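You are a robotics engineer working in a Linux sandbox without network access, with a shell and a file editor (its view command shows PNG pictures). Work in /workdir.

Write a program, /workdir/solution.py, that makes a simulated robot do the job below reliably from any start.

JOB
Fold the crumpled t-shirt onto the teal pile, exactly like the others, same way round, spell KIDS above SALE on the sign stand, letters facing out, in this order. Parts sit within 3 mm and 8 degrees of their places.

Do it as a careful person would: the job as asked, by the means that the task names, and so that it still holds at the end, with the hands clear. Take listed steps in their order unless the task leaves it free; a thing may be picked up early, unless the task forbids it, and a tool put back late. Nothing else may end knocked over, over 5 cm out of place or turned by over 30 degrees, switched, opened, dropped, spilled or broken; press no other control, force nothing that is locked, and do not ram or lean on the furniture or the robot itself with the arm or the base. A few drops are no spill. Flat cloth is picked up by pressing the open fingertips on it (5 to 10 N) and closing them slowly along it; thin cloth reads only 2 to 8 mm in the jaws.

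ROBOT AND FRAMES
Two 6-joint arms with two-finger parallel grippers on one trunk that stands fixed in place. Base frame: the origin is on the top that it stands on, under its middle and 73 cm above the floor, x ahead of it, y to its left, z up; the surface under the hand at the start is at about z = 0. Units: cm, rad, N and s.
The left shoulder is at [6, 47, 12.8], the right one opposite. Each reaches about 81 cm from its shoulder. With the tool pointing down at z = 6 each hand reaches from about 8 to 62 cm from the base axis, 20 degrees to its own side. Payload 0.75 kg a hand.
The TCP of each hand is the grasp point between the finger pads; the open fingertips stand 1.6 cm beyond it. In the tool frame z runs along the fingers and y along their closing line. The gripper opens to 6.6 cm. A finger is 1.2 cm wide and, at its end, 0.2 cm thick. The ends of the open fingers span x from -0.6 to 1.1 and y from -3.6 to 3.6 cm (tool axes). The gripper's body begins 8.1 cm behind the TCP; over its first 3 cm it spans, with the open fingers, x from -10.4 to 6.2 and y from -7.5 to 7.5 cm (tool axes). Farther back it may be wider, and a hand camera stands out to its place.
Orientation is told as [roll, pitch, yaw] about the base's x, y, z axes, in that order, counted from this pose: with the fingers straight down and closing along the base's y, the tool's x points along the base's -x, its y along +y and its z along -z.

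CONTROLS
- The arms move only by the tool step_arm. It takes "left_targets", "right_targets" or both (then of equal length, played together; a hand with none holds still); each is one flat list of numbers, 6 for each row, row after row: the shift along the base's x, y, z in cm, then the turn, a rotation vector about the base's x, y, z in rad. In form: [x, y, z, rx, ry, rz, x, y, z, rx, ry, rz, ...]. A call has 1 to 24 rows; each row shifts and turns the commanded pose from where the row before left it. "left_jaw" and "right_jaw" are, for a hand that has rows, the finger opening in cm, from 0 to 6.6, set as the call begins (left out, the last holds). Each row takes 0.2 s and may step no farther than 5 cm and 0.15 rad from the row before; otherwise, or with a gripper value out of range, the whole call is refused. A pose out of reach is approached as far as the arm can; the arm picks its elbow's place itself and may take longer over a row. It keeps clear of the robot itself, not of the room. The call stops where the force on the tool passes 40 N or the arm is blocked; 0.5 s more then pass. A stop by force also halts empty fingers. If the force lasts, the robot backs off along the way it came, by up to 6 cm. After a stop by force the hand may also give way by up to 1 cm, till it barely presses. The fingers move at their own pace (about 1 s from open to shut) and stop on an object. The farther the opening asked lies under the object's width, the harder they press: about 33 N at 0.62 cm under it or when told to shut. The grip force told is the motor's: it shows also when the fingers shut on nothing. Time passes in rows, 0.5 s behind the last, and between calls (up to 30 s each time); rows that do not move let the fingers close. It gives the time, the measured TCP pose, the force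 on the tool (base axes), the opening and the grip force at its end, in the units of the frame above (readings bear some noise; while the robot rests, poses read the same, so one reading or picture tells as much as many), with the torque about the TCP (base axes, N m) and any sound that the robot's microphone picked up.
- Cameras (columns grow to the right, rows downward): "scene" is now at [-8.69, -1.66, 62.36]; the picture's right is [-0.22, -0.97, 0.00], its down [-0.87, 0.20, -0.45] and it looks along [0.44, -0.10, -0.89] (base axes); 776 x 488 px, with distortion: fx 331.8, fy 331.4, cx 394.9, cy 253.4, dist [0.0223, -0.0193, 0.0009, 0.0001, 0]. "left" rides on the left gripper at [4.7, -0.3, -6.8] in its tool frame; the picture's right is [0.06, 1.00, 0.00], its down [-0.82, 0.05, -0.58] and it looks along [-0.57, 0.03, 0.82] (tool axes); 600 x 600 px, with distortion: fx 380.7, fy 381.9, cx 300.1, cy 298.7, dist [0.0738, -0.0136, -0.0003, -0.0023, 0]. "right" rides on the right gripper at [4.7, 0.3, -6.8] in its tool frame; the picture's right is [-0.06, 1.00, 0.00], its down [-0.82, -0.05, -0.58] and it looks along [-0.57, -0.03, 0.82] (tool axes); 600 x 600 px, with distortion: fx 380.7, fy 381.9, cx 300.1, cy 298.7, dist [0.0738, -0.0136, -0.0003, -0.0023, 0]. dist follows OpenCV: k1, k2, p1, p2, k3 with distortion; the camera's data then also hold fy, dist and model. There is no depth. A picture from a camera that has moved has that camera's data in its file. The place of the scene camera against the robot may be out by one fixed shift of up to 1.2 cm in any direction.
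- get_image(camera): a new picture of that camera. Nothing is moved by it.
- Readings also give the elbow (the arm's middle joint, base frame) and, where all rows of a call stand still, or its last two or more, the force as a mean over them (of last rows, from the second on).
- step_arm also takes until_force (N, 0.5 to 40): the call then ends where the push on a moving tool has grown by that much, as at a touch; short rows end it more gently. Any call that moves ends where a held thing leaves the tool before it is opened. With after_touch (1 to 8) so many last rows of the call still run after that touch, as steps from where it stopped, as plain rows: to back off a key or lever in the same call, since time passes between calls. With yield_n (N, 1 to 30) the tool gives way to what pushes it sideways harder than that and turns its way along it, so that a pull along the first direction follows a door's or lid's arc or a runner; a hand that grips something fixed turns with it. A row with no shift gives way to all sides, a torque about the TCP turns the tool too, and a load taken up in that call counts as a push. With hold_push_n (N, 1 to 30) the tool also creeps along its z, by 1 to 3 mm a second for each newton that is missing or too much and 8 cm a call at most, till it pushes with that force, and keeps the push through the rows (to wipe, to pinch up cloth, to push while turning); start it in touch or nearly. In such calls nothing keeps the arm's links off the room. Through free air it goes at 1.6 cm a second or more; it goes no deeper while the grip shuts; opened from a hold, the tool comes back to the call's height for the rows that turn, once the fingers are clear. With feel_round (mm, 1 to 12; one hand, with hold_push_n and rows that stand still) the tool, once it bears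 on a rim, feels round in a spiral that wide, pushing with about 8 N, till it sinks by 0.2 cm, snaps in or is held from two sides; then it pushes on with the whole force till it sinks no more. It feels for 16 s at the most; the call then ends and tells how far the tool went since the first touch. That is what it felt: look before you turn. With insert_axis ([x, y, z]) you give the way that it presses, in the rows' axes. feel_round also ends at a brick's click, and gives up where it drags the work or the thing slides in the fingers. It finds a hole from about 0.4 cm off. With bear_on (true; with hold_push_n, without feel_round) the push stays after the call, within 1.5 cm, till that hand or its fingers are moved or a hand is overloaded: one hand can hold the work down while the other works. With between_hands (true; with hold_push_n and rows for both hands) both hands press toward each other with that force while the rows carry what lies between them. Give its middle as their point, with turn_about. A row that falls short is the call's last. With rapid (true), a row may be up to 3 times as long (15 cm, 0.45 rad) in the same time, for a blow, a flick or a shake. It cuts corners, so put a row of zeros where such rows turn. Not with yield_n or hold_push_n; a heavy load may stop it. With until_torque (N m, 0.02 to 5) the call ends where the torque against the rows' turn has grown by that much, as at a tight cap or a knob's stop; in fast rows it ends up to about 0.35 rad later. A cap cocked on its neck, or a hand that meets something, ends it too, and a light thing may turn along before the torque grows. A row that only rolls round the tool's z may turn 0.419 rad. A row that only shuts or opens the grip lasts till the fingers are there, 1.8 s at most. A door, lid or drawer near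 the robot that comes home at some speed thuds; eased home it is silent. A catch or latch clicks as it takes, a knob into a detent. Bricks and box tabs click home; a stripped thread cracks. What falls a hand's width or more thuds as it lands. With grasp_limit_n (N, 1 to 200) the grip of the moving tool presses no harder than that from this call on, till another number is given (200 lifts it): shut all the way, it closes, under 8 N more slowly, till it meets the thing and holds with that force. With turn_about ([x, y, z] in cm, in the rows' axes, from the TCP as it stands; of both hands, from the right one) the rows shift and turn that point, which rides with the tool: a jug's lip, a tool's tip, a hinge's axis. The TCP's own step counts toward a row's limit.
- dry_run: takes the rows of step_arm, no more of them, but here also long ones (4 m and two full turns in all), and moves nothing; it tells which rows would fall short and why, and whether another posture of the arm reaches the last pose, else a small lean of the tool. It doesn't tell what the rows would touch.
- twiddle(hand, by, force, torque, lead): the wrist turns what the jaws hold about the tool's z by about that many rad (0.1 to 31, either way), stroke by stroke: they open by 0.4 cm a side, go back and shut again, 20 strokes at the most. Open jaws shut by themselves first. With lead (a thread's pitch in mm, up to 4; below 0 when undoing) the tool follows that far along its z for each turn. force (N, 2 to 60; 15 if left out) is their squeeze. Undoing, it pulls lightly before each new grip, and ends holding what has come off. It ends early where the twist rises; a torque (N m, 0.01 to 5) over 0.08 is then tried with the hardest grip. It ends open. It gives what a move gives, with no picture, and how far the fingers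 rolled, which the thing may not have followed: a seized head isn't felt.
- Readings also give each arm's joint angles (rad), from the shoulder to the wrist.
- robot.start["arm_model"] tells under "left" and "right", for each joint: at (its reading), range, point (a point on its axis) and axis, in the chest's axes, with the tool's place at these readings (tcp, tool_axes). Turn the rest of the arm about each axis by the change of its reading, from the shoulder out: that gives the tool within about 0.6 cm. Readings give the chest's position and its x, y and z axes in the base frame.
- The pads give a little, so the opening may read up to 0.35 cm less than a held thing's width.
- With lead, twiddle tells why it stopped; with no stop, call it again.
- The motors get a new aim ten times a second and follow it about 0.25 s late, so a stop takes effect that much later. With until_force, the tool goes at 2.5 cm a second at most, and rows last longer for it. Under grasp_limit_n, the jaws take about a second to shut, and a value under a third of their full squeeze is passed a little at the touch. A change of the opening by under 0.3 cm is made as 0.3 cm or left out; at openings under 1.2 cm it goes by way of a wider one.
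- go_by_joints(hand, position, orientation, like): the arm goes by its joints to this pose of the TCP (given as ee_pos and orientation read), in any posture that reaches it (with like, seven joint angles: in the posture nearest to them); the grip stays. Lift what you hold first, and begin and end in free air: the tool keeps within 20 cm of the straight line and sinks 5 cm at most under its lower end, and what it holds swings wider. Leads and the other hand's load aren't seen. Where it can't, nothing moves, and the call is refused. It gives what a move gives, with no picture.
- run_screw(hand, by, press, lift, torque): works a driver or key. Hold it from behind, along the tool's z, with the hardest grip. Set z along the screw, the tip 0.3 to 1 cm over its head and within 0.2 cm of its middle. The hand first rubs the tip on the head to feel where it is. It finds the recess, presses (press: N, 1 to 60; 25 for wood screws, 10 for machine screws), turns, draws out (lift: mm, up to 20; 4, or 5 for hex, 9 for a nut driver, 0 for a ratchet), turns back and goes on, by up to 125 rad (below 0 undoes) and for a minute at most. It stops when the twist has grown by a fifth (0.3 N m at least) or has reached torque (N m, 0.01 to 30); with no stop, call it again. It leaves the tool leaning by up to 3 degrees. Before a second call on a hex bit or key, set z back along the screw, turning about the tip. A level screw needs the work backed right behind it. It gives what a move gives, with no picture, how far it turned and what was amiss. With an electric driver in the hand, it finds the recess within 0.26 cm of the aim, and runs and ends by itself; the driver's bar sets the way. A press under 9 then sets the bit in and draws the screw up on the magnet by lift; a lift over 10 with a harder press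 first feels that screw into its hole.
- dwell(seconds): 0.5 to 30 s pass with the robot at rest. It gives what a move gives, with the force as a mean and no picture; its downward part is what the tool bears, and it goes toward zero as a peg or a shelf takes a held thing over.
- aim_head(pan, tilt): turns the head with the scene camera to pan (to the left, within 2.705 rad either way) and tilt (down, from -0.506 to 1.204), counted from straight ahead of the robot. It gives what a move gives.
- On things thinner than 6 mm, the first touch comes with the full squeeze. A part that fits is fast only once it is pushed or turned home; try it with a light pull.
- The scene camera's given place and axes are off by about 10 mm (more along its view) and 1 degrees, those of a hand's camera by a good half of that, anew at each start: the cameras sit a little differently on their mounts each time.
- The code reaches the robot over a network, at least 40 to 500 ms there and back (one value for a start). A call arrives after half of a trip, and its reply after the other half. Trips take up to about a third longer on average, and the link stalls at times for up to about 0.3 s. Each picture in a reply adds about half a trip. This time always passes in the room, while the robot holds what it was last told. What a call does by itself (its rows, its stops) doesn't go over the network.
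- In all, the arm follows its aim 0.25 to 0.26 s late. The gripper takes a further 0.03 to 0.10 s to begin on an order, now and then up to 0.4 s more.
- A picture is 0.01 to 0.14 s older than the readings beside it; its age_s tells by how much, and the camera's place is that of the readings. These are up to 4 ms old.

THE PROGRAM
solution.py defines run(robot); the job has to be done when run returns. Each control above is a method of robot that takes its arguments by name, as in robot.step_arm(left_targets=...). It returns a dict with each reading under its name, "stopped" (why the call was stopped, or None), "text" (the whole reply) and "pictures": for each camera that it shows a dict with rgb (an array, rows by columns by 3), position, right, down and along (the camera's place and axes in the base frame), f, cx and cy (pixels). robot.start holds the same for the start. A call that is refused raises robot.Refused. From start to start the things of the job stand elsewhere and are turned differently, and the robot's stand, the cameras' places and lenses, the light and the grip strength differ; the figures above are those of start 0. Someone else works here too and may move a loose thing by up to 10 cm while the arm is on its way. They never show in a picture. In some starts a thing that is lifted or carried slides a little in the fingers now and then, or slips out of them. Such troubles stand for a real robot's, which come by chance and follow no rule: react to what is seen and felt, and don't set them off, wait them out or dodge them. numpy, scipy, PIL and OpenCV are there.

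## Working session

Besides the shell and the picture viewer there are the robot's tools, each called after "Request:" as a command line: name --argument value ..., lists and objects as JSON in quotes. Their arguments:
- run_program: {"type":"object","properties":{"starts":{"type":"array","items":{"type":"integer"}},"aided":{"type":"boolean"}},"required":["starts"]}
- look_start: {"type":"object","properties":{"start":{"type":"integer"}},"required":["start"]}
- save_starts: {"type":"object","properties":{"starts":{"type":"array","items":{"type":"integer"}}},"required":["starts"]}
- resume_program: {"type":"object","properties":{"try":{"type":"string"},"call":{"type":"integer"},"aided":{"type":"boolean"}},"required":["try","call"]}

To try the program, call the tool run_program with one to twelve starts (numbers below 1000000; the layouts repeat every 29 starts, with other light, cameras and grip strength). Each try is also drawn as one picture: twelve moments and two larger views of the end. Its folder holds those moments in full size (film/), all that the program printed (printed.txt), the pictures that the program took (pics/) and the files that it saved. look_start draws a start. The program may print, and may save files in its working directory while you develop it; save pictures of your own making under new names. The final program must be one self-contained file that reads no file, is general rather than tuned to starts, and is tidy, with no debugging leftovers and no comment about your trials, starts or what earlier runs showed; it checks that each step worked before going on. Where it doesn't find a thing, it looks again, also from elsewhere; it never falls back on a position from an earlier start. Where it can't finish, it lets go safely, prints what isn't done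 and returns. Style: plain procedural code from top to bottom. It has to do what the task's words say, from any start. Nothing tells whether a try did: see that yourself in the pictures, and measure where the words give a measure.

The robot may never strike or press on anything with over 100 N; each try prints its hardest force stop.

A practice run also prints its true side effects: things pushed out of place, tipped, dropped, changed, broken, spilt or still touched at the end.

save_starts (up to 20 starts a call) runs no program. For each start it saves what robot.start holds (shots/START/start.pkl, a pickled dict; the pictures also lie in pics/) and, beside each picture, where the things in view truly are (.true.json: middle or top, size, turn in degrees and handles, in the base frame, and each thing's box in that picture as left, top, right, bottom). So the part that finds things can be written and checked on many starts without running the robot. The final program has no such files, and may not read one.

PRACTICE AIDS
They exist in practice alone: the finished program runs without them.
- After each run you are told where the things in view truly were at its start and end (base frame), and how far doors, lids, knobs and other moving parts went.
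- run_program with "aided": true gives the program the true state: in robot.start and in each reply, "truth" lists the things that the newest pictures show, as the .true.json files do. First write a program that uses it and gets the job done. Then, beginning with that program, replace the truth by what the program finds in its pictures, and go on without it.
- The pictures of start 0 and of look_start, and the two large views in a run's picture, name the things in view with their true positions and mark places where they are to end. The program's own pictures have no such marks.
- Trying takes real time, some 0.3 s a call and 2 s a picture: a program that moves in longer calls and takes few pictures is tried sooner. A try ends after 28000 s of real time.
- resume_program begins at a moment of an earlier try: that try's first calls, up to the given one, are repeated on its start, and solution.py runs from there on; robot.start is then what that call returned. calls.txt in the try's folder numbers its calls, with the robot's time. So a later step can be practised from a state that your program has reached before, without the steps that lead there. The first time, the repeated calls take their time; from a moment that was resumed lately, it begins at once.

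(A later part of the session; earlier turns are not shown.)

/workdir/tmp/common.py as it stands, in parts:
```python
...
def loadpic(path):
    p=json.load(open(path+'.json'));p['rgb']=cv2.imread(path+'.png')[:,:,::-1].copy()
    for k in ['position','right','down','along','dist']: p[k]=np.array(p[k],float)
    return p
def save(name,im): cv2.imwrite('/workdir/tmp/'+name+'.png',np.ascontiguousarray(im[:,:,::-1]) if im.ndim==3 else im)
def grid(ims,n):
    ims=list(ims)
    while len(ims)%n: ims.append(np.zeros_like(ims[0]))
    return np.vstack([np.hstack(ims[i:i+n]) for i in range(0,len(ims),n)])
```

View /workdir/runs/003_start4/pics/000_scene.png

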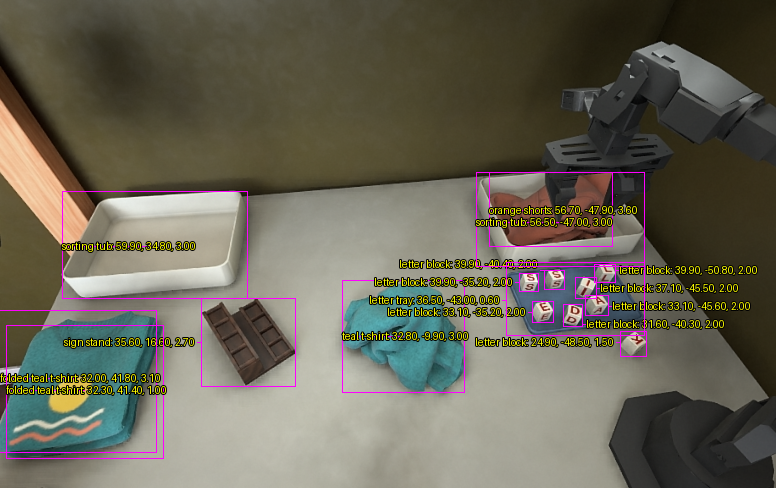

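```bash
cd /workdir; ls runs runs/*; cat shots/4/pics/000_left.true.json; echo; grep -l "handle\|place\|slot" shots/*/pics/*.true.json | head
```

```text
runs:
003_start4

runs/003_start4:
pics
{"time_s": 0.0, "things": [{"name": "teal t-shirt", "centre": [32.8, -9.9, 3.0], "corners": [[32.9, 0.9, 1.1], [21.4, -13.9, 0.8], [31.0, -19.5, 0.3], [41.6, -8.5, 0.9]], "top_z": 9.8, "own_corners": [[32.0, -2.8, 0.2], [32.6, -8.3, 0.1], [22.6, -13.5, 0.1], [40.3, -3.9, 0.1]], "lies_open": 0.2, "neck": [30.1, -18.6, 0.4]}, {"name": "sign stand", "centre": [35.6, 16.6, 2.7], "size": [13.6, 9.2, 5.3], "yaw": 31.0, "tilt": 0, "foot_top_z": [0.0, 5.3]}, {"name": "letter block", "centre": [39.9, -40.4, 2.0], "size": [2.4, 2.2, 3.0], "yaw": -87.0, "tilt": 0, "foot_top_z": [0.5, 3.5]}, {"name": "letter block", "centre": [33.1, -45.6, 2.0], "size": [2.4, 2.2, 3.0], "yaw": -87.0, "tilt": 0, "foot_top_z": [0.5, 3.5]}, {"name": "letter block", "centre": [39.9, -50.8, 2.0], "size": [2.4, 2.2, 3.0], "yaw": -99.0, "tilt": 0, "foot_top_z": [0.5, 3.5]}, {"name": "letter block", "centre": [33.1, -35.2, 2.0], "size": [2.4, 2.2, 3.0], "yaw": -83.0, "tilt": 0, "foot_top_z": [0.5, 3.5]}, {"name": "letter block", "centre": [24.9, -48.5, 1.5], "size": [2.4, 2.2, 3.0], "yaw": 22.0, "tilt": 0, "foot_top_z": [0.0, 3.0]}, {"name": "letter block", "centre": [37.1, -45.5, 2.0], "size": [2.4, 2.2, 3.0], "yaw": -132.0, "tilt": 0, "foot_top_z": [0.5, 3.5]}, {"name": "letter block", "centre": [31.6, -40.3, 2.0], "size": [2.4, 2.2, 3.0], "yaw": -120.0, "tilt": 0, "foot_top_z": [0.5, 3.5]}, {"name": "letter block", "centre": [39.9, -35.2, 2.0], "size": [2.4, 2.2, 3.0], "yaw": -99.0, "tilt": 0, "foot_top_z": [0.5, 3.5]}, {"name": "folded teal t-shirt", "centre": [32.0, 41.8, 3.1], "size": [18.9, 22.9, 2.1], "yaw":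 -89.0, "tilt": 0, "foot_top_z": [2.1, 4.2], "box": [71, -11, 387, 154]}, {"name": "folded teal t-shirt", "centre": [32.3, 41.4, 1.0], "size": [18.9, 22.9, 2.1], "yaw": -90.0, "tilt": 0, "foot_top_z": [-0.2, 2.2]}, {"name": "letter tray", "centre": [36.5, -43.0, 0.6], "size": [22.0, 14.0, 1.1], "yaw": -90.0, "tilt": 0, "foot_top_z": [0.0, 1.1]}, {"name": "sorting tub", "centre": [59.9, 34.8, 3.0], "size": [29.0, 22.0, 6.0], "yaw": -92.0, "tilt": 0, "foot_top_z": [0.0, 6.0], "box": [-6, 195, 337, 431]}, {"name": "orange shorts", "centre": [56.7, -47.9, 3.6], "corners": [[65.6, -35.4, 2.1], [49.9, -33.0, 5.0], [51.0, -57.3, 1.9], [66.6, -59.9, 1.4]], "top_z": 9.9, "own_corners": [[61.5, -51.9, 0.5], [59.5, -40.9, 0.5], [61.8, -39.2, 3.0], [65.8, -52.2, 0.9]], "lies_open": 0.19, "neck": [57.5, -39.4, 4.9]}, {"name": "sorting tub", "centre": [56.5, -47.0, 3.0], "size": [29.0, 22.0, 6.0], "yaw": -90.0, "tilt": 0, "foot_top_z": [0.0, 6.0]}]}
```

```bash
cd /workdir; mkdir -p dev; cat > dev/lib0.py <<'EOF'
import time, json, pickle
import numpy as np, cv2
from scipy.spatial.transform import Rotation as Rot

R0 = np.diag([-1., 1., -1.])
S = {}

def rot_of(rpy):
    return Rot.from_euler('xyz', rpy).as_matrix() @ R0

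def note(r):
    S['r'] = r
    return r

def init(robot):
    S['robot'] = robot
    note(robot.start)
    S['cmd'] = {h: (np.array(robot.start[h + '_ee_pos']), rot_of(robot.start[h + '_orientation'])) for h in ('left', 'right')}

def pose(h):
    return np.array(S['r'][h + '_ee_pos']), rot_of(S['r'][h + '_orientation'])

def down(yaw=0., tilt=0., towards=0.):
    ax = np.array([np.sin(towards), -np.cos(towards), 0.])
    return Rot.from_rotvec(ax * tilt).as_matrix() @ Rot.from_euler('z', yaw).as_matrix() @ R0

def move(left=None, right=None, step=4., turn=.12, jaw=None, hold=0, **kw):
    goals = {h: g for h, g in (('left', left), ('right', right)) if g is not None}
    d = {}
    n = 1
    for h, (p, R) in goals.items():
        p0, Rc = S['cmd'][h]
        R = Rc if R is None else R
        p = p0 if p is None else np.array(p, float)
        d[h] = np.r_[p - p0, Rot.from_matrix(R @ Rc.T).as_rotvec()]
        n = max(n, int(np.ceil(np.linalg.norm(d[h][:3]) / step)), int(np.ceil(np.linalg.norm(d[h][3:]) / turn)))
        S['cmd'][h] = (p, R)
    rows = {h: [d[h] / n] * n + [np.zeros(6)] * hold for h in d}
    for i in range(0, n + hold, 24):
        a = {h + '_targets': [float(v) for v in np.concatenate(rows[h][i:i + 24])] for h in d}
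        if jaw is not None:
            for h in d: a[h + '_jaw'] = jaw
        r = note(S['robot'].step_arm(**a, **kw))
        if r['stopped']:
            print('stopped', r['stopped'])
            break
    return r

def show(tag, h):
    r = S['r']
    print(tag, 't', r['t'], h, 'cmd', np.round(S['cmd'][h][0], 2), 'pos', r[h + '_ee_pos'], r[h + '_orientation'], 'F', r[h + '_wrist_force'], 'w', r[h + '_width'], r[h + '_finger_force'])

def pic(cam):
    r = S['robot'].get_image(camera=cam)
    S['truth'] = r.get('truth')
    return r['pictures'][cam]
EOF
cat > dev/e1.py <<'EOF'

def run(robot):
    import os
    print(os.getcwd(), os.listdir('.'))
    init(robot)
    t0 = time.time()
    r = move(left=([32, 45, 22], down()), right=([30, -40, 14], down()))
    print(time.time() - t0, r.keys(), r['pictures'].keys()); print(r['text'])
    show('a', 'left'); show('a', 'right')
    r = robot.get_image(camera='left'); print(r.keys()); print(r['text']); print(time.time() - t0)
    pic('right')
    r = robot.aim_head(pan=0, tilt=1.0); print(r['pictures'].keys(), time.time() - t0)
    move(left=([33, 16, 12], down()), right=([30, -10, 22], down()))
    show('a', 'left'); show('a', 'right')
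    pic('left'); pic('right')
    move(left=([33, 16, 10], down(np.radians(120))))
    show('a', 'left')
    pic('left')
    move(left=([33, 16, 10], down(np.radians(30))))
    pic('left')
    move(left=([30, 40, 25], down()))
    print(time.time() - t0)
    move(right=([32, -10, 5], down()))
    show('a', 'right')
    print(time.time() - t0)
    move(right=(None, None), jaw=0, hold=6)
    show('a', 'right')
    print(time.time() - t0)
    move(right=([32, -5, 45], down(0, .9, 1.0)))
    show('a', 'right')
    print(time.time() - t0)
    pic('scene')
    print(S['truth'])
EOF
cat dev/lib0.py dev/e1.py > solution.py
```

```text
(no output)
```

Request:
run_program --starts '[4]' --aided true

```text
start 4: the program ran to its end; ended at 29 s after 16 calls; force stops 0; side effects: sale tee is still touched; picture: runs/004_start4/film.png
truly, at the start (base frame, cm): teal t-shirt middle [32.8, -9.9, 3.0], its own corners (two of the hem, then the upper outer ends) [[32.0, -2.8, 0.2], [32.6, -8.3, 0.1], [22.6, -13.5, 0.1], [40.3, -3.9, 0.1]], the middle of its top edge [30.1, -18.6, 0.4], 20% lying open; sign stand middle [35.6, 16.6, 2.7], turned 31.0 degrees; letter block middle [39.9, -40.4, 2.0], turned -87.0 degrees; letter block middle [33.1, -45.6, 2.0], turned -87.0 degrees; letter block middle [39.9, -50.8, 2.0], turned -99.0 degrees; letter block middle [33.1, -35.2, 2.0], turned -83.0 degrees; letter block middle [24.9, -48.5, 1.5], turned 22.0 degrees; letter block middle [37.1, -45.5, 2.0], turned -132.0 degrees; letter block middle [31.6, -40.3, 2.0], turned -120.0 degrees; letter block middle [39.9, -35.2, 2.0], turned -99.0 degrees; folded teal t-shirt middle [32.0, 41.8, 3.1], turned -89.0 degrees; folded teal t-shirt middle [32.3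, 41.4, 1.0], turned -90.0 degrees; letter tray middle [36.5, -43.0, 0.6], turned -90.0 degrees; sorting tub middle [59.9, 34.8, 3.0], turned -92.0 degrees; orange shorts middle [56.7, -47.9, 3.6], its own corners (two of the hem, then the upper outer ends) [[61.5, -51.9, 0.5], [59.5, -40.9, 0.5], [61.8, -39.2, 3.0], [65.8, -52.2, 0.9]], the middle of its top edge [57.5, -39.4, 4.9], 19% lying open; sorting tub middle [56.5, -47.0, 3.0], turned -90.0 degrees
truly, at the end (base frame, cm): teal t-shirt middle [34.6, -2.8, 33.2], its own corners (two of the hem, then the upper outer ends) [[32.4, 0.6, 30.7], [35.5, -2.3, 36.0], [30.8, -4.9, 17.8], [33.8, 4.8, 22.0]], the middle of its top edge [38.6, -6.3, 21.0], 13% lying open; sign stand middle [35.6, 16.6, 2.7], turned 31.0 degrees; letter block middle [39.9, -40.4, 2.0], turned -87.0 degrees; letter block middle [33.1, -45.6, 2.0], turned -87.0 degrees; letter block middle [39.9, -50.8, 2.0], turned -99.0 degrees; letter block middle [33.1, -35.2, 2.0], turned -83.0 degrees; letter block middle [24.9, -48.5, 1.5], turned 22.0 degrees; letter block middle [37.1, -45.5, 2.0], turned -132.0 degrees; letter block middle [31.6, -40.3, 2.0], turned -120.0 degrees; letter block middle [39.9, -35.2, 2.0], turned -99.0 degrees; folded teal t-shirt middle [32.0, 41.8, 3.1], turned -89.0 degrees; folded teal t-shirt middle [32.3, 41.4, 1.0], turned -90.0 degrees; sorting tub middle [59.9, 34.8, 3.0], turned -92.0 degrees
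1.67] [-0.009, 0.0, 0.002] F [-1.2, -4.1, -2.1] w 6.61 0.0
a t 12.3 left cmd [33. 16. 10.] pos [32.84, 15.99, 10.33] [-0.002, -0.024, 2.084] F [-0.7, -1.6, 2.0] w 6.61 0.0
14.194144248962402
a t 21.8 right cmd [ 32. -10.   5.] pos [31.86, -10.11, 5.28] [-0.002, -0.007, -0.005] F [0.0, 0.0, 2.7] w 6.61 0.1
17.28821039199829
a t 25.5 right cmd [ 32. -10.   5.] pos [31.81, -10.24, 4.89] [-0.007, -0.004, 0.002] F [-2.3, -2.5, 2.2] w 0.81 19.0
35.43611121177673
a t 28.5 right cmd [32. -5. 45.] pos [32.13, -5.06, 44.44] [0.798, -0.44, -0.194] F [-2.1, -4.3, -5.4] w 0.76 17.7
50.075480937957764
[{'name': 'teal t-shirt', 'centre': [34.1, -3.2, 33.1], 'corners': [[30.1, 4.1, 30.1], [27.3, -6.0, 19.4], [35.2, -9.9, 38.0], [43.0, -0.1, 22.8]], 'top_z': 46.0, 'own_corners': [[32.2, 0.1, 30.6], [35.3, -2.6, 35.9], [28.5, -6.3, 18.4], [33.5, 3.7, 21.6]], 'lies_open': 0.12, 'neck': [36.8, -7.0, 20.9]}, {'name': 'sign stand', 'centre': [35.6, 16.6, 2.7], 'size': [13.6, 9.2, 5.3], 'yaw': 31.0, 'tilt': 0, 'foot_top_z': [0.0, 5.3]}, {'name': 'letter block', 'centre': [39.9, -40.4, 2.0], 'size': [2.4, 2.2, 3.0], 'yaw': -87.0, 'tilt': 0, 'foot_top_z': [0.5, 3.5]}, {'name': 'letter block', 'centre': [33.1, -45.6, 2.0], 'size': [2.4, 2.2, 3.0], 'yaw': -87.0, 'tilt': 0, 'foot_top_z': [0.5, 3.5]}, {'name': 'letter block', 'centre': [39.9, -50.8, 2.0], 'size': [2.4, 2.2, 3.0], 'yaw': -99.0, 'tilt': 0, 'foot_top_z': [0.5, 3.5]}, {'name': 'letter block', 'centre': [33.1, -35.2, 2.0], 'size': [2.4, 2.2, 3.0], 'yaw': -83.0, 'tilt': 0, 'foot_top_z': [0.5, 3.5]}, {'name': 'letter block', 'centre': [24.9, -48.5, 1.5], 'size': [2.4, 2.2, 3.0], 'yaw': 22.0, 'tilt': 0, 'foot_top_z': [0.0, 3.0]}, {'name': 'letter block', 'centre': [37.1, -45.5, 2.0], 'size': [2.4, 2.2, 3.0], 'yaw': -132.0, 'tilt': 0, 'foot_top_z':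 [0.5, 3.5]}, {'name': 'letter block', 'centre': [31.6, -40.3, 2.0], 'size': [2.4, 2.2, 3.0], 'yaw': -120.0, 'tilt': 0, 'foot_top_z': [0.5, 3.5]}, {'name': 'letter block', 'centre': [39.9, -35.2, 2.0], 'size': [2.4, 2.2, 3.0], 'yaw': -99.0, 'tilt': 0, 'foot_top_z': [0.5, 3.5]}, {'name': 'folded teal t-shirt', 'centre': [32.0, 41.8, 3.1], 'size': [18.9, 22.9, 2.1], 'yaw': -89.0, 'tilt': 0, 'foot_top_z': [2.1, 4.2]}, {'name': 'folded teal t-shirt', 'centre': [32.3, 41.4, 1.0], 'size': [18.9, 22.9, 2.1], 'yaw': -90.0, 'tilt': 0, 'foot_top_z': [-0.2, 2.2]}, {'name': 'sorting tub', 'centre': [59.9, 34.8, 3.0], 'size': [29.0, 22.0, 6.0], 'yaw': -92.0, 'tilt': 0, 'foot_top_z': [0.0, 6.0]}]
```

```bash
cd /workdir; ls runs/004_start4 runs/004_start4/*/; cat runs/004_start4/calls.txt | cut -c1-150; head -c 2500 runs/004_start4/printed.txt
```

```text
runs/004_start4:
calls.txt
film
film.png
pics
printed.txt
solution.py

runs/004_start4/film/:
00_0s.png
01_7s.png
02_7s.png
03_12s.png
04_12s.png
05_20s.png
06_20s.png
07_25s.png
08_25s.png
09_29s.png
10_29s.png
11_29s.png

runs/004_start4/pics/:
000_left.json
000_left.png
000_right.json
000_right.png
000_scene.json
000_scene.png
002_left.json
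002_left.png
003_right.json
003_right.png
007_left.json
007_left.png
008_right.json
008_right.png
011_left.json
011_left.png
013_left.json
013_left.png
020_scene.json
020_scene.png
1 1.7 s step_arm
2 2.0 s get_image
3 2.6 s get_image
4 4.3 s aim_head
5 6.7 s step_arm
6 7.1 s get_image
7 7.7 s get_image
8 12.3 s step_arm
9 12.7 s get_image
10 16.6 s step_arm
11 17.0 s get_image
12 19.8 s step_arm
13 21.8 s step_arm
14 25.5 s step_arm
15 28.5 s step_arm
16 28.9 s get_image
/workdir/runs/004_start4 ['.link', 'solution.py', 'printed.txt', 'pics']
0.8704502582550049 dict_keys(['stopped', 'text', 't', 'left_ee_pos', 'left_orientation', 'left_wrist_force', 'left_ft_torque', 'left_width', 'left_finger_force', 'left_joint angles', 'left_elbow', 'right_ee_pos', 'right_orientation', 'right_wrist_force', 'right_ft_torque', 'right_width', 'right_finger_force', 'right_joint angles', 'right_elbow', "left joints allow a turn about the tool's z of", "right joints allow a turn about the tool's z of", 'chest position', 'chest axes', 'head pan, tilt', 'truth', 'pictures']) dict_keys([])
t: 1.7
left_ee_pos: [32.12, 45.11, 21.94]
left_orientation: [-0.002, 0.007, 0.004]
left_wrist_force: [3.1, -0.2, 1.6]
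left_ft_torque: [0.01, 0.14, -0.03]
left_width: 6.61
left_finger_force: 0.0
left_joint angles: [0.072, -0.314, 0.0, 1.927, 0.002, 1.538, 0.073]
left_elbow: [2.4, 47.29, 43.21]
right_ee_pos: [30.01, -40.05, 14.05]
right_orientation: [0.0, 0.004, 0.003]
right_wrist_force: [3.7, 1.7, 0.4]
right_ft_torque: [-0.04, 0.05, 0.03]
right_width: 6.61
right_finger_force: 0.0
right_joint angles: [0.281, -0.311, 0.0, 2.19, 0.0, 1.265, 0.278]
right_elbow: [2.62, -47.99, 43.2]
left joints allow a turn about the tool's z of: [3.142, -2.967]
right joints allow a turn about the tool's z of: [2.793, -3.316]
chest position: [-0.0, -0.02, 12.8]
chest axes: [[1.0, 0.0, 0.0], [0.0, 1.0, 0.0], [0.0, 0.0, 1.0]]
head pan, tilt: [-0.15, 0.841]
a t 1.7 left cmd [32. 45. 22.] pos [32.12, 45.11, 21.94] [-0.002, 0.007, 0.004] F [3.1, -0.2, 1.6] w 6.61 0.0
a t 1.7 right cmd [ 30. -40.  14.] pos [30.01, -40.05, 14.05] [0.0, 0.004, 0.003] F [3.7, 1.7, 0.4] w 6.61 0.0
dict_keys(['stopped', 'text', 'taken', 'truth', 'pictures'])
taken
1.7982382774353027
dict_keys([]) 3.41276216506958
a t 6.7 left cmd [33. 16. 12.] pos [32.63, 16.46, 11.85] [0.014, 0.0, -0.004] F [-2.8, 2.6, -0.4] w 6.61 0.1
a t 6.7 right cmd [ 30. -10.  22.] pos [29.84, -10.16, 21.67] [-0.009, 0.0, 0.002] F [-1.2, -4.1, -2.1] w 6.61 0.0
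a t 12.3 left cmd [33. 16. 10.] pos [32.84, 15.99, 10.33] [-0.002, -0.024, 2.084] F [-0.7, -1.6, 2.0] w 6.61 0.0
14.194144248962402
a t 21.8 right cmd [ 32. -10.   5.] pos [31.86, -10.11, 5.28] [-0.002, -0.007, -0.005] F [0.0, 0.0, 2.7] w 6.61 0.1
17.28821039199829
a t 25.5 right cmd [ 32. -10.   5.] pos [31.81, -10.24, 4.89] [-0.007, -0.004, 0.002] F [-2.3, -2.5, 2.2] w 0.81 19.0
35.43611121177673
a t 28.5 right cmd [32. -5. 45.] pos [32.13, -5.06, 44.44] [0.798, -0.44, -0.194] F 
```

View /workdir/runs/004_start4/film.png

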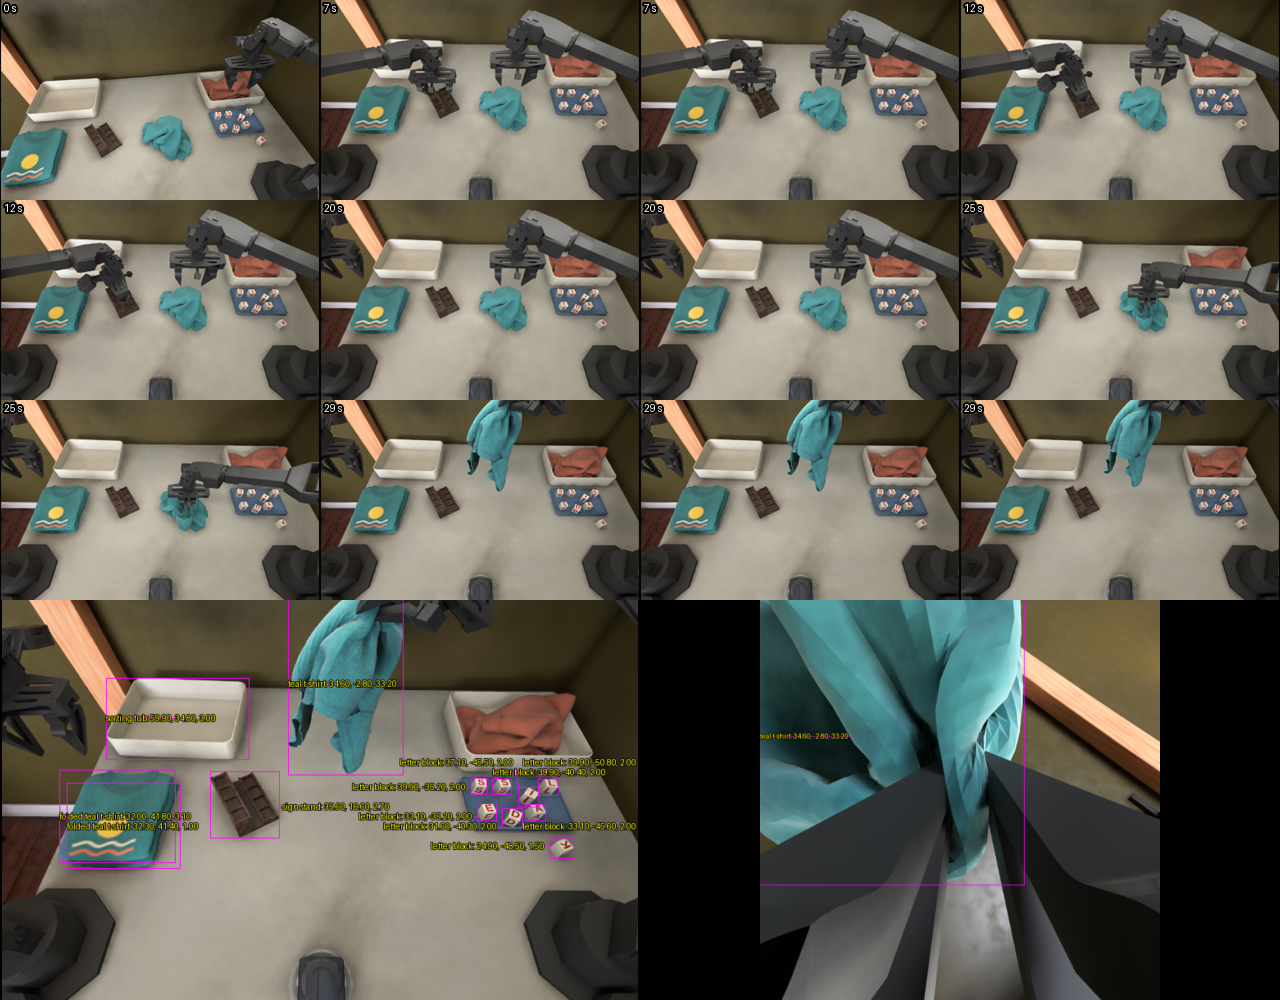

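```bash
cd /workdir/tmp; python3 -c "
from common import *
ims=[loadpic('../runs/004_start4/pics/'+n)['rgb'] for n in ['002_left','003_right','007_left','008_right','011_left','013_left']]
save('m',grid([i[:440] for i in ims],3))
"
```

```text
(no output)
```

View /workdir/tmp/m.png

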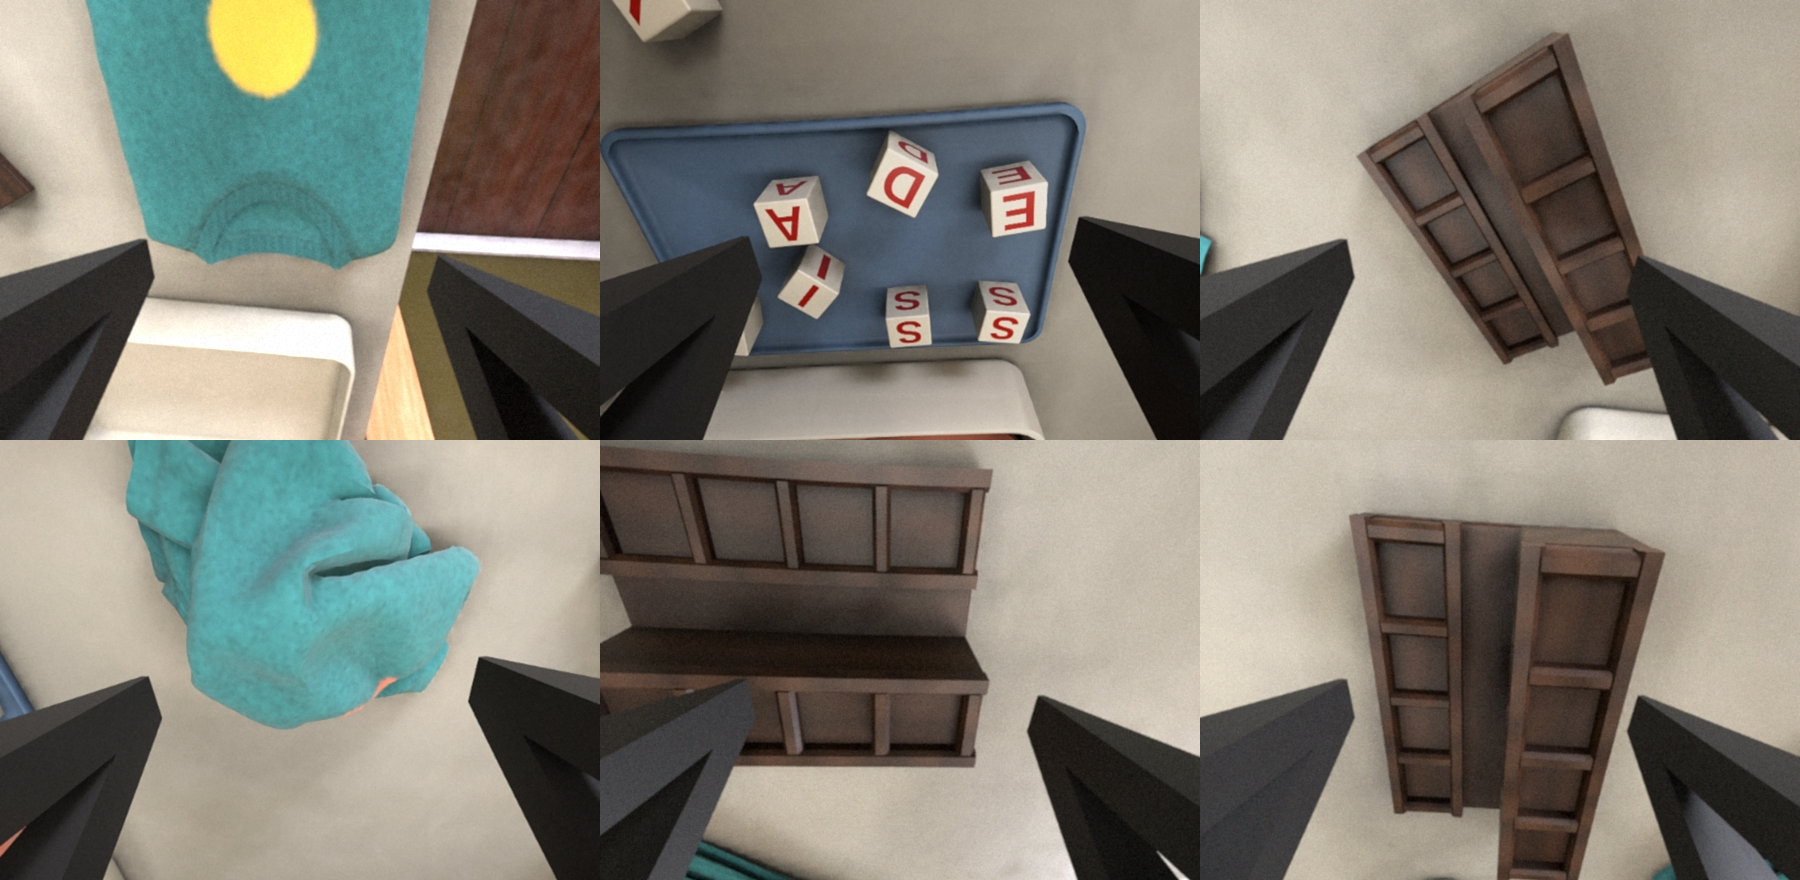

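```bash
cd /workdir; which gcc g++ cc clang tcc rustc go; python3 -V; python3 -c "
import pkgutil; print(sorted(m.name for m in pkgutil.iter_modules() if 'site-packages' in str(m.module_finder) or 'dist-packages' in str(m.module_finder)))"
cat >> dev/lib0.py <<'EOF'

SH = {'left': np.array([6., 47., 12.8]), 'right': np.array([6., -47., 12.8])}

def azim(h, p):
    return np.arctan2(p[1] - SH[h][1], p[0] - SH[h][0])

def natural(h, p, roll=0., least=0., reach=57.):
    az = azim(h, p)
    d = np.hypot(p[0] - SH[h][0], p[1] - SH[h][1])
    for t in np.arange(least, 2.3, .02):
        if np.hypot(d - 20 * np.sin(t), p[2] + 20 * np.cos(t) - 12.8) < reach:
            break
    return down(az + roll, t, az)

def shirt():
    p = pic('scene')
    for t in S['truth']:
        if t['name'] == 'teal t-shirt':
            print('shirt', t['own_corners'], t['neck'], t['lies_open'], t['top_z'])
            return t
EOF
cat > dev/e2.py <<'EOF'

def go(h, p, roll=0., least=0., **kw):
    return move(**{h: (p, natural(h, p, roll, least))}, **kw)

def pinch(h, xy, roll=0.):
    go(h, [xy[0], xy[1], 9], roll, jaw=6.6)
    pic(h)
    go(h, [xy[0], xy[1], 3], roll)
    go(h, [xy[0], xy[1], .6], roll, step=1.)
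    show('down', h)
    move(**{h: (None, None)}, jaw=0)
    show('shut', h)

def run(robot):
    init(robot)
    t0 = time.time()
    robot.aim_head(pan=0, tilt=.95)
    move(left=([30, 35, 25], down(-.5)), right=([30, -35, 25], down(.5)))
    t = shirt()
    c = t['centre']
    go('right', [c[0], c[1], 14])
    go('right', [c[0], c[1], 6])
    move(right=(None, None), jaw=0)
    show('shut', 'right')
    go('right', [28, 5, 50])
    shirt()
    go('right', [28, 5, 32])
    go('right', [22, -25, 12])
    t = shirt()
    print(time.time() - t0, S['r']['t'])
    k = max(t['own_corners'], key=lambda c: c[1])
    pinch('left', k[:2])
    move(right=(None, None), jaw=6.6)
    go('right', [25, -30, 25])
    go('left', [28, 0, 30])
    go('left', [28, -3, 62])
    show('up', 'left')
    shirt()
    go('left', [26, -3, 50])
    go('left', [18, 28, 20])
    t = shirt()
    print(time.time() - t0, S['r']['t'])
EOF
cat dev/lib0.py dev/e2.py > solution.py
```

```text
Python 3.13.15
['OpenGL', 'PIL', 'absl', 'etils', 'fsspec', 'glfw', 'importlib_resources', 'mujoco', 'numpy', 'scipy', 'typing_extensions', 'zipp']
which: no gcc in (/usr/local/sbin:/usr/local/bin:/usr/sbin:/usr/bin:/sbin:/bin)
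which: no g++ in (/usr/local/sbin:/usr/local/bin:/usr/sbin:/usr/bin:/sbin:/bin)
which: no cc in (/usr/local/sbin:/usr/local/bin:/usr/sbin:/usr/bin:/sbin:/bin)
which: no clang in (/usr/local/sbin:/usr/local/bin:/usr/sbin:/usr/bin:/sbin:/bin)
which: no tcc in (/usr/local/sbin:/usr/local/bin:/usr/sbin:/usr/bin:/sbin:/bin)
which: no rustc in (/usr/local/sbin:/usr/local/bin:/usr/sbin:/usr/bin:/sbin:/bin)
which: no go in (/usr/local/sbin:/usr/local/bin:/usr/sbin:/usr/bin:/sbin:/bin)
```

Request:
run_program --starts '[0,3,7,1]' --aided true

```text
start 0: the program ran to its end; ended at 43 s after 24 calls; force stops 0; side effects: sale tee is still touched; picture: runs/005_start0/film.png
truly, at the start (base frame, cm): teal t-shirt middle [30.2, 1.9, 3.0], its own corners (two of the hem, then the upper outer ends) [[31.0, -5.2, 0.2], [30.4, 0.3, 0.1], [40.4, 5.5, 0.1], [22.7, -4.1, 0.1]], the middle of its top edge [32.9, 10.6, 0.4], 20% lying open; sign stand middle [34.4, 29.4, 2.7], turned 163.0 degrees; letter block middle [39.9, -30.4, 2.0], turned -87.0 degrees; letter block middle [33.1, -35.6, 2.0], turned -87.0 degrees; letter block middle [39.9, -40.8, 2.0], turned -99.0 degrees; letter block middle [33.1, -25.2, 2.0], turned -83.0 degrees; letter block middle [27.0, -39.8, 1.5], turned -26.0 degrees; letter block middle [39.3, -36.9, 2.0], turned -88.0 degrees; letter block middle [33.1, -30.4, 2.0], turned -99.0 degrees; letter block middle [39.9, -25.2, 2.0], turned -99.0 degrees; letter tray middle [36.5, -33.0, 0.6], turned -90.0 degrees; orange shorts middle [56.7, -37.9, 3.6], its own corners (two of the hem, then the upper outer ends) [[61.5, -41.9, 0.5], [59.5, -30.9, 0.5], [61.8, -29.2, 3.0], [65.8, -42.2, 0.9]], the middle of its top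 edge [57.5, -29.4, 4.9], 19% lying open; sorting tub middle [56.5, -37.0, 3.0], turned -90.0 degrees
truly, at the end (base frame, cm): teal t-shirt middle [23.4, 10.5, 4.0], its own corners (two of the hem, then the upper outer ends) [[29.1, -10.5, 0.2], [23.9, 6.9, 1.1], [18.8, 28.0, 19.1], [26.1, 1.2, 0.1]], the middle of its top edge [28.2, 22.7, 0.2], 32% lying open; sign stand middle [34.4, 29.4, 2.7], turned 163.0 degrees; letter block middle [39.9, -30.4, 2.0], turned -87.0 degrees; letter block middle [33.1, -35.6, 2.0], turned -87.0 degrees; letter block middle [39.9, -40.8, 2.0], turned -99.0 degrees; letter block middle [33.1, -25.2, 2.0], turned -83.0 degrees; letter block middle [27.0, -39.8, 1.5], turned -26.0 degrees; letter block middle [39.3, -36.9, 2.0], turned -88.0 degrees; letter block middle [33.1, -30.4, 2.0], turned -99.0 degrees; letter block middle [39.9, -25.2, 2.0], turned -99.0 degrees; letter tray middle [36.5, -33.0, 0.6], turned -90.0 degrees; folded teal t-shirt middle [33.5, 50.9, 3.1], turned -85.0 degrees; folded teal t-shirt middle [34.0, 50.8, 1.0], turned -86.0 degrees; orange shorts middle [56.7, -37.9, 3.6], its own corners (two of the hem, then the upper outer ends) [[61.5, -41.9, 0.5], [59.5, -30.9, 0.5], [61.8, -29.2, 3.0], [65.8, -42.2, 0.9]], the middle of its top edge [57.5, -29.4, 4.9], 19% lying open; sorting tub middle [56.5, -37.0, 3.0], turned -90.0 degrees
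shirt [[31.0, -5.2, 0.2], [30.4, 0.3, 0.1], [40.4, 5.5, 0.1], [22.7, -4.1, 0.1]] [32.9, 10.6, 0.4] 0.2 9.8
shut t 13.0 right cmd [30.2  1.9  6. ] pos [30.2, 1.78, 5.82] [0.008, 0.003, 1.107] F [-0.7, -2.5, 1.0] w 0.64 12.3
shirt [[34.9, 8.9, 34.4], [29.6, 10.9, 40.6], [39.9, 13.2, 31.5], [31.3, 3.1, 20.8]] [25.3, 11.3, 25.2] 0.1 52.9
shirt [[26.0, -18.6, 0.6], [21.5, -21.0, 1.9], [33.7, -8.3, 0.8], [25.2, -9.4, 0.1]] [18.7, -6.8, 2.3] 0.2 14.5
87.72197961807251 21.0
down t 26.9 left cmd [33.7 -8.3  0.6] pos [33.82, -8.0, 1.94] [-0.021, -0.298, -1.096] F [-2.8, 6.3, 10.5] w 6.59 0.2
shut t 29.0 left cmd [33.7 -8.3  0.6] pos [32.87, -8.6, 1.9] [-0.026, -0.299, -1.112] F [-3.6, 2.6, 9.5] w 0.22 33.2
up t 37.5 left cmd [28. -3. 62.] pos [28.49, -3.52, 61.73] [3.129, -1.359, 1.979] F [-2.5, 4.0, -4.8] w 0.22 32.5
shirt [[31.5, -11.2, 11.9], [25.9, -2.4, 27.5], [29.2, -5.1, 62.1], [28.0, -0.1, 15.4]] [36.0, -6.1, 38.5] 0.11 63.4
shirt [[29.1, -10.5, 0.2], [23.9, 6.9, 1.1], [18.8, 28.0, 19.1], [26.1, 1.2, 0.1]] [28.2, 22.7, 0.2] 0.32 20.1
182.66549921035767 42.5

start 3: the program ran to its end; ended at 37 s after 24 calls; force stops 0; side effects: none; picture: runs/005_start3/film.png
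truly, at the start (base frame, cm): teal t-shirt middle [32.8, -4.9, 3.0], its own corners (two of the hem, then the upper outer ends) [[32.0, 2.2, 0.2], [32.6, -3.3, 0.1], [22.6, -8.5, 0.1], [40.3, 1.1, 0.1]], the middle of its top edge [30.1, -13.6, 0.4], 20% lying open; sign stand middle [36.2, 25.8, 2.7], turned -87.0 degrees; letter block middle [39.9, -35.4, 2.0], turned -87.0 degrees; letter block middle [33.1, -40.6, 2.0], turned -87.0 degrees; letter block middle [39.9, -45.8, 2.0], turned -99.0 degrees; letter block middle [33.1, -30.2, 2.0], turned -83.0 degrees; letter block middle [27.8, -43.1, 1.5], turned -61.0 degrees; letter block middle [39.9, -40.6, 2.0], turned -83.0 degrees; letter block middle [33.1, -35.4, 2.0], turned -99.0 degrees; letter block middle [39.9, -30.2, 2.0], turned -99.0 degrees; folded teal t-shirt middle [31.9, 46.6, 3.1], turned -88.0 degrees; folded teal t-shirt middle [32.3, 46.3, 1.0], turned -89.0 degrees; letter tray middle [36.5, -38.0, 0.6], turned -90.0 degrees; sorting tub middle [56.5, 42.0, 3.0], turned -90.0 degrees; orange shorts middle [56.7, -42.9, 3.6], its own corners (two of the hem, then the upper outer ends) [[61.5, -46.9, 0.5], [59.5, -35.9, 0.5], [61.8, -34.2, 3.0], [65.8, -47.2, 0.9]], the middle of its top edge [57.5, -34.4, 4.9], 19% lying open; sorting tub middle [56.5, -42.0, 3.0], turned -90.0 degrees
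truly, at the end (base frame, cm): teal t-shirt middle [22.5, -22.7, 2.8], its own corners (two of the hem, then the upper outer ends) [[19.7, -16.3, 0.2], [22.5, -21.3, 1.4], [13.4, -29.5, 0.1], [21.7, -3.9, 0.2]], the middle of its top edge [20.6, -20.9, 0.9], 24% lying open; sign stand middle [36.2, 25.8, 2.7], turned -87.0 degrees; letter block middle [39.9, -35.4, 2.0], turned -87.0 degrees; letter block middle [33.1, -40.6, 2.0], turned -87.0 degrees; letter block middle [39.9, -45.8, 2.0], turned -99.0 degrees; letter block middle [33.1, -30.2, 2.0], turned -83.0 degrees; letter block middle [27.8, -43.1, 1.5], turned -61.0 degrees; letter block middle [39.9, -40.6, 2.0], turned -83.0 degrees; letter block middle [33.1, -35.4, 2.0], turned -99.0 degrees; letter block middle [39.9, -30.2, 2.0], turned -99.0 degrees; folded teal t-shirt middle [31.9, 46.6, 3.1], turned -88.0 degrees; folded teal t-shirt middle [32.3, 46.3, 1.0], turned -89.0 degrees; letter tray middle [36.5, -38.0, 0.6], turned -90.0 degrees; orange shorts middle [56.7, -42.9, 3.6], its own corners (two of the hem, then the upper outer ends) [[61.5, -46.9, 0.5], [59.5, -35.9, 0.5], [61.8, -34.2, 3.0], [65.8, -47.2, 0.9]], the middle of its top edge [57.5, -34.4, 4.9], 19% lying open; sorting tub middle [56.5, -42.0, 3.0], turned -90.0 degrees; sorting tub middle [56.5, 42.0, 3.0], turned -90.0 degrees
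shirt [[32.0, 2.2, 0.2], [32.6, -3.3, 0.1], [22.6, -8.5, 0.1], [40.3, 1.1, 0.1]] [30.1, -13.6, 0.4] 0.2 9.8
shut t 8.7 right cmd [32.8 -4.9  6. ] pos [32.63, -5.0, 6.11] [0.007, -0.002, 1.007] F [1.7, 2.6, 1.9] w 0.95 23.0
shirt [[28.2, 13.2, 38.8], [30.7, 11.6, 44.9], [26.7, 8.8, 34.2], [30.3, 14.9, 30.7]] [33.4, 6.0, 35.2] 0.11 52.2
shirt [[19.8, -16.3, 0.2], [22.4, -20.9, 3.0], [13.6, -29.5, 0.1], [22.0, -3.3, 0.3]] [20.6, -20.7, 0.9] 0.21 14.5
66.92758870124817 16.4
down t 22.0 left cmd [22.  -3.3  0.6] pos [21.76, -3.27, 2.23] [-0.002, -0.015, -1.292] F [-1.9, 8.0, 22.3] w 6.55 0.0
shut t 23.6 left cmd [22.  -3.3  0.6] pos [18.58, -4.24, 1.95] [-0.021, -0.02, -1.318] F [-9.5, 7.0, 16.4] w 0.0 16.9
up t 31.7 left cmd [28. -3. 62.] pos [28.41, -3.56, 61.65] [3.142, -1.351, 1.986] F [-2.2, 4.1, -5.7] w 0.0 17.2
shirt [[19.7, -16.3, 0.2], [22.5, -21.3, 1.4], [13.4, -29.5, 0.1], [21.7, -3.9, 0.2]] [20.6, -20.9, 0.9] 0.24 9.1
shirt [[19.7, -16.3, 0.2], [22.5, -21.3, 1.4], [13.4, -29.5, 0.1], [21.7, -3.9, 0.2]] [20.6, -20.9, 0.9] 0.24 9.1
122.3803117275238 36.6

start 7: the program ran to its end; ended at 41 s after 24 calls; force stops 0; side effects: sale tee is still touched; picture: runs/005_start7/film.png
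truly, at the start (base frame, cm): teal t-shirt middle [30.2, -8.1, 3.0], its own corners (two of the hem, then the upper outer ends) [[31.0, -15.2, 0.2], [30.4, -9.7, 0.1], [40.4, -4.5, 0.1], [22.7, -14.1, 0.1]], the middle of its top edge [32.9, 0.6, 0.4], 20% lying open; sign stand middle [31.8, 18.2, 2.7], turned -34.0 degrees; letter block middle [37.7, -41.7, 2.0], turned 80.0 degrees; letter block middle [33.1, -45.6, 2.0], turned -87.0 degrees; letter block middle [39.9, -50.8, 2.0], turned -99.0 degrees; letter block middle [33.1, -35.2, 2.0], turned -83.0 degrees; letter block middle [25.7, -50.7, 1.5], turned -174.0 degrees; letter block middle [39.9, -45.6, 2.0], turned -83.0 degrees; letter block middle [33.1, -40.4, 2.0], turned -99.0 degrees; letter block middle [39.9, -35.2, 2.0], turned -99.0 degrees; folded teal t-shirt middle [32.3, 42.5, 3.1], turned -89.0 degrees; folded teal t-shirt middle [32.5, 42.1, 1.0], turned -90.0 degrees; sorting tub middle [60.3, 36.1, 3.0], turned -95.0 degrees; letter tray middle [36.5, -43.0, 0.6], turned -90.0 degrees; orange shorts middle [56.7, -47.9, 3.6], its own corners (two of the hem, then the upper outer ends) [[61.5, -51.9, 0.5], [59.5, -40.9, 0.5], [61.8, -39.2, 3.0], [65.8, -52.2, 0.9]], the middle of its top edge [57.5, -39.4, 4.9], 19% lying open
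truly, at the end (base frame, cm): teal t-shirt middle [22.5, 8.7, 3.8], its own corners (two of the hem, then the upper outer ends) [[21.0, -0.2, 0.2], [19.1, 3.9, 2.5], [18.8, 27.4, 19.7], [30.0, -9.9, 0.1]], the middle of its top edge [26.5, 14.4, 1.0], 28% lying open; sign stand middle [31.8, 18.2, 2.7], turned -34.0 degrees; letter block middle [37.7, -41.7, 2.0], turned 80.0 degrees; letter block middle [33.1, -45.6, 2.0], turned -87.0 degrees; letter block middle [39.9, -50.8, 2.0], turned -99.0 degrees; letter block middle [33.1, -35.2, 2.0], turned -83.0 degrees; letter block middle [25.7, -50.7, 1.5], turned -174.0 degrees; letter block middle [39.9, -45.6, 2.0], turned -83.0 degrees; letter block middle [33.1, -40.4, 2.0], turned -99.0 degrees; letter block middle [39.9, -35.2, 2.0], turned -99.0 degrees; folded teal t-shirt middle [32.3, 42.5, 3.1], turned -89.0 degrees; folded teal t-shirt middle [32.5, 42.1, 1.0], turned -90.0 degrees; letter tray middle [36.5, -43.0, 0.6], turned -90.0 degrees; orange shorts middle [56.7, -47.9, 3.6], its own corners (two of the hem, then the upper outer ends) [[61.5, -51.9, 0.5], [59.5, -40.9, 0.5], [61.8, -39.2, 3.0], [65.8, -52.2, 0.9]], the middle of its top edge [57.5, -39.4, 4.9], 19% lying open; sorting tub middle [56.5, -47.0, 3.0], turned -90.0 degrees
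shirt [[31.0, -15.2, 0.2], [30.4, -9.7, 0.1], [40.4, -4.5, 0.1], [22.7, -14.1, 0.1]] [32.9, 0.6, 0.4] 0.2 9.8
shut t 12.0 right cmd [30.2 -8.1  6. ] pos [29.9, -8.52, 5.84] [0.005, 0.004, 1.011] F [-1.6, -2.5, 0.9] w 0.68 7.3
shirt [[35.1, 5.9, 35.9], [33.3, 7.9, 42.0], [27.0, 19.1, 27.8], [31.7, 1.3, 23.0]] [27.1, 8.3, 24.6] 0.12 52.4
shirt [[23.9, -22.1, 1.6], [21.7, -23.8, 2.5], [20.5, -2.2, 0.6], [24.8, -17.8, 0.1]] [25.0, -9.8, 0.2] 0.19 14.1
81.18273496627808 19.8
down t 25.6 left cmd [20.5 -2.2  0.6] pos [20.66, -2.04, 1.61] [-0.002, -0.009, -1.3] F [-1.2, 2.8, 16.6] w 6.6 0.0
shut t 27.2 left cmd [20.5 -2.2  0.6] pos [18.27, -2.67, 1.55] [-0.019, -0.01, -1.318] F [-6.9, 3.3, 14.0] w 0.13 30.4
up t 35.5 left cmd [28. -3. 62.] pos [28.5, -3.41, 61.43] [-3.142, -1.358, 1.983] F [-1.8, 4.9, -5.4] w 0.13 30.2
shirt [[25.4, -0.4, 12.1], [26.2, -9.3, 27.5], [28.4, -4.0, 62.6], [33.0, -10.2, 15.5]] [32.9, 0.0, 38.8] 0.11 63.3
shirt [[21.0, -0.2, 0.2], [19.1, 3.9, 2.5], [18.8, 27.4, 19.7], [30.0, -9.9, 0.1]] [26.5, 14.4, 1.0] 0.28 20.1
170.14462661743164 40.5

start 1: the program ran to its end; ended at 39 s after 24 calls; force stops 0; side effects: none; picture: runs/005_start1/film.png
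truly, at the start (base frame, cm): teal t-shirt middle [30.2, -3.1, 3.0], its own corners (two of the hem, then the upper outer ends) [[31.0, -10.2, 0.2], [30.4, -4.7, 0.1], [40.4, 0.5, 0.1], [22.7, -9.1, 0.1]], the middle of its top edge [32.9, 5.6, 0.4], 20% lying open; sign stand middle [37.5, 26.5, 2.7], turned -90.0 degrees; letter block middle [37.1, -35.7, 2.0], turned -10.0 degrees; letter block middle [33.1, -40.6, 2.0], turned -87.0 degrees; letter block middle [39.9, -45.8, 2.0], turned -99.0 degrees; letter block middle [33.1, -30.2, 2.0], turned -83.0 degrees; letter block middle [25.1, -45.0, 1.5], turned -104.0 degrees; letter block middle [41.1, -34.5, 2.0], turned 168.0 degrees; letter block middle [33.1, -35.4, 2.0], turned -99.0 degrees; letter block middle [39.9, -30.2, 2.0], turned -99.0 degrees; letter tray middle [36.5, -38.0, 0.6], turned -90.0 degrees; orange shorts middle [56.7, -42.9, 3.6], its own corners (two of the hem, then the upper outer ends) [[61.5, -46.9, 0.5], [59.5, -35.9, 0.5], [61.8, -34.2, 3.0], [65.8, -47.2, 0.9]], the middle of its top edge [57.5, -34.4, 4.9], 19% lying open
truly, at the end (base frame, cm): teal t-shirt middle [21.6, -20.6, 2.8], its own corners (two of the hem, then the upper outer ends) [[22.6, -22.0, 1.1], [20.2, -24.1, 1.5], [25.4, -2.5, 0.9], [26.6, -16.6, 0.1]], the middle of its top edge [20.9, -8.5, 1.0], 20% lying open; sign stand middle [37.5, 26.5, 2.7], turned -90.0 degrees; letter block middle [37.1, -35.7, 2.0], turned -10.0 degrees; letter block middle [33.1, -40.6, 2.0], turned -87.0 degrees; letter block middle [39.9, -45.8, 2.0], turned -99.0 degrees; letter block middle [33.1, -30.2, 2.0], turned -83.0 degrees; letter block middle [25.1, -45.0, 1.5], turned -104.0 degrees; letter block middle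 [41.1, -34.5, 2.0], turned 168.0 degrees; letter block middle [33.1, -35.4, 2.0], turned -99.0 degrees; letter block middle [39.9, -30.2, 2.0], turned -99.0 degrees; letter tray middle [36.5, -38.0, 0.6], turned -90.0 degrees; folded teal t-shirt middle [31.4, 46.3, 3.1], turned -88.0 degrees; folded teal t-shirt middle [31.8, 46.0, 1.0], turned -90.0 degrees; orange shorts middle [56.7, -42.9, 3.6], its own corners (two of the hem, then the upper outer ends) [[61.5, -46.9, 0.5], [59.5, -35.9, 0.5], [61.8, -34.2, 3.0], [65.8, -47.2, 0.9]], the middle of its top edge [57.5, -34.4, 4.9], 19% lying open; sorting tub middle [56.5, -42.0, 3.0], turned -90.0 degrees
shirt [[31.0, -10.2, 0.2], [30.4, -4.7, 0.1], [40.4, 0.5, 0.1], [22.7, -9.1, 0.1]] [32.9, 5.6, 0.4] 0.2 9.8
shut t 12.3 right cmd [30.2 -3.1  6. ] pos [29.85, -3.4, 5.88] [0.011, 0.004, 1.07] F [-0.4, -1.3, 0.6] w 0.68 6.9
shirt [[35.6, 6.9, 35.9], [31.4, 9.0, 41.6], [40.3, 14.7, 29.8], [32.1, 0.8, 22.5]] [26.0, 10.7, 24.6] 0.12 52.3
shirt [[22.6, -22.1, 1.2], [20.2, -24.0, 3.4], [25.7, -2.5, 0.4], [26.5, -16.5, 0.1]] [20.9, -8.5, 1.0] 0.18 14.3
71.94162249565125 19.7
down t 24.8 left cmd [25.7 -2.5  0.6] pos [25.39, -2.4, 1.58] [-0.016, -0.004, -1.185] F [-0.6, 1.1, 10.7] w 6.59 0.1
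shut t 26.4 left cmd [25.7 -2.5  0.6] pos [27.92, -1.33, 1.52] [0.002, -0.005, -1.157] F [5.3, 2.0, 10.9] w 0.0 18.8
up t 34.4 left cmd [28. -3. 62.] pos [28.46, -3.29, 61.88] [3.131, -1.362, 1.981] F [-1.7, 5.3, -5.5] w 0.0 18.9
shirt [[22.6, -22.0, 1.1], [20.2, -24.1, 1.5], [25.4, -2.5, 0.9], [26.6, -16.6, 0.1]] [20.9, -8.5, 1.0] 0.2 9.9
shirt [[22.6, -22.0, 1.1], [20.2, -24.1, 1.5], [25.4, -2.5, 0.9], [26.6, -16.6, 0.1]] [20.9, -8.5, 1.0] 0.2 9.9
131.02185344696045 39.1
```

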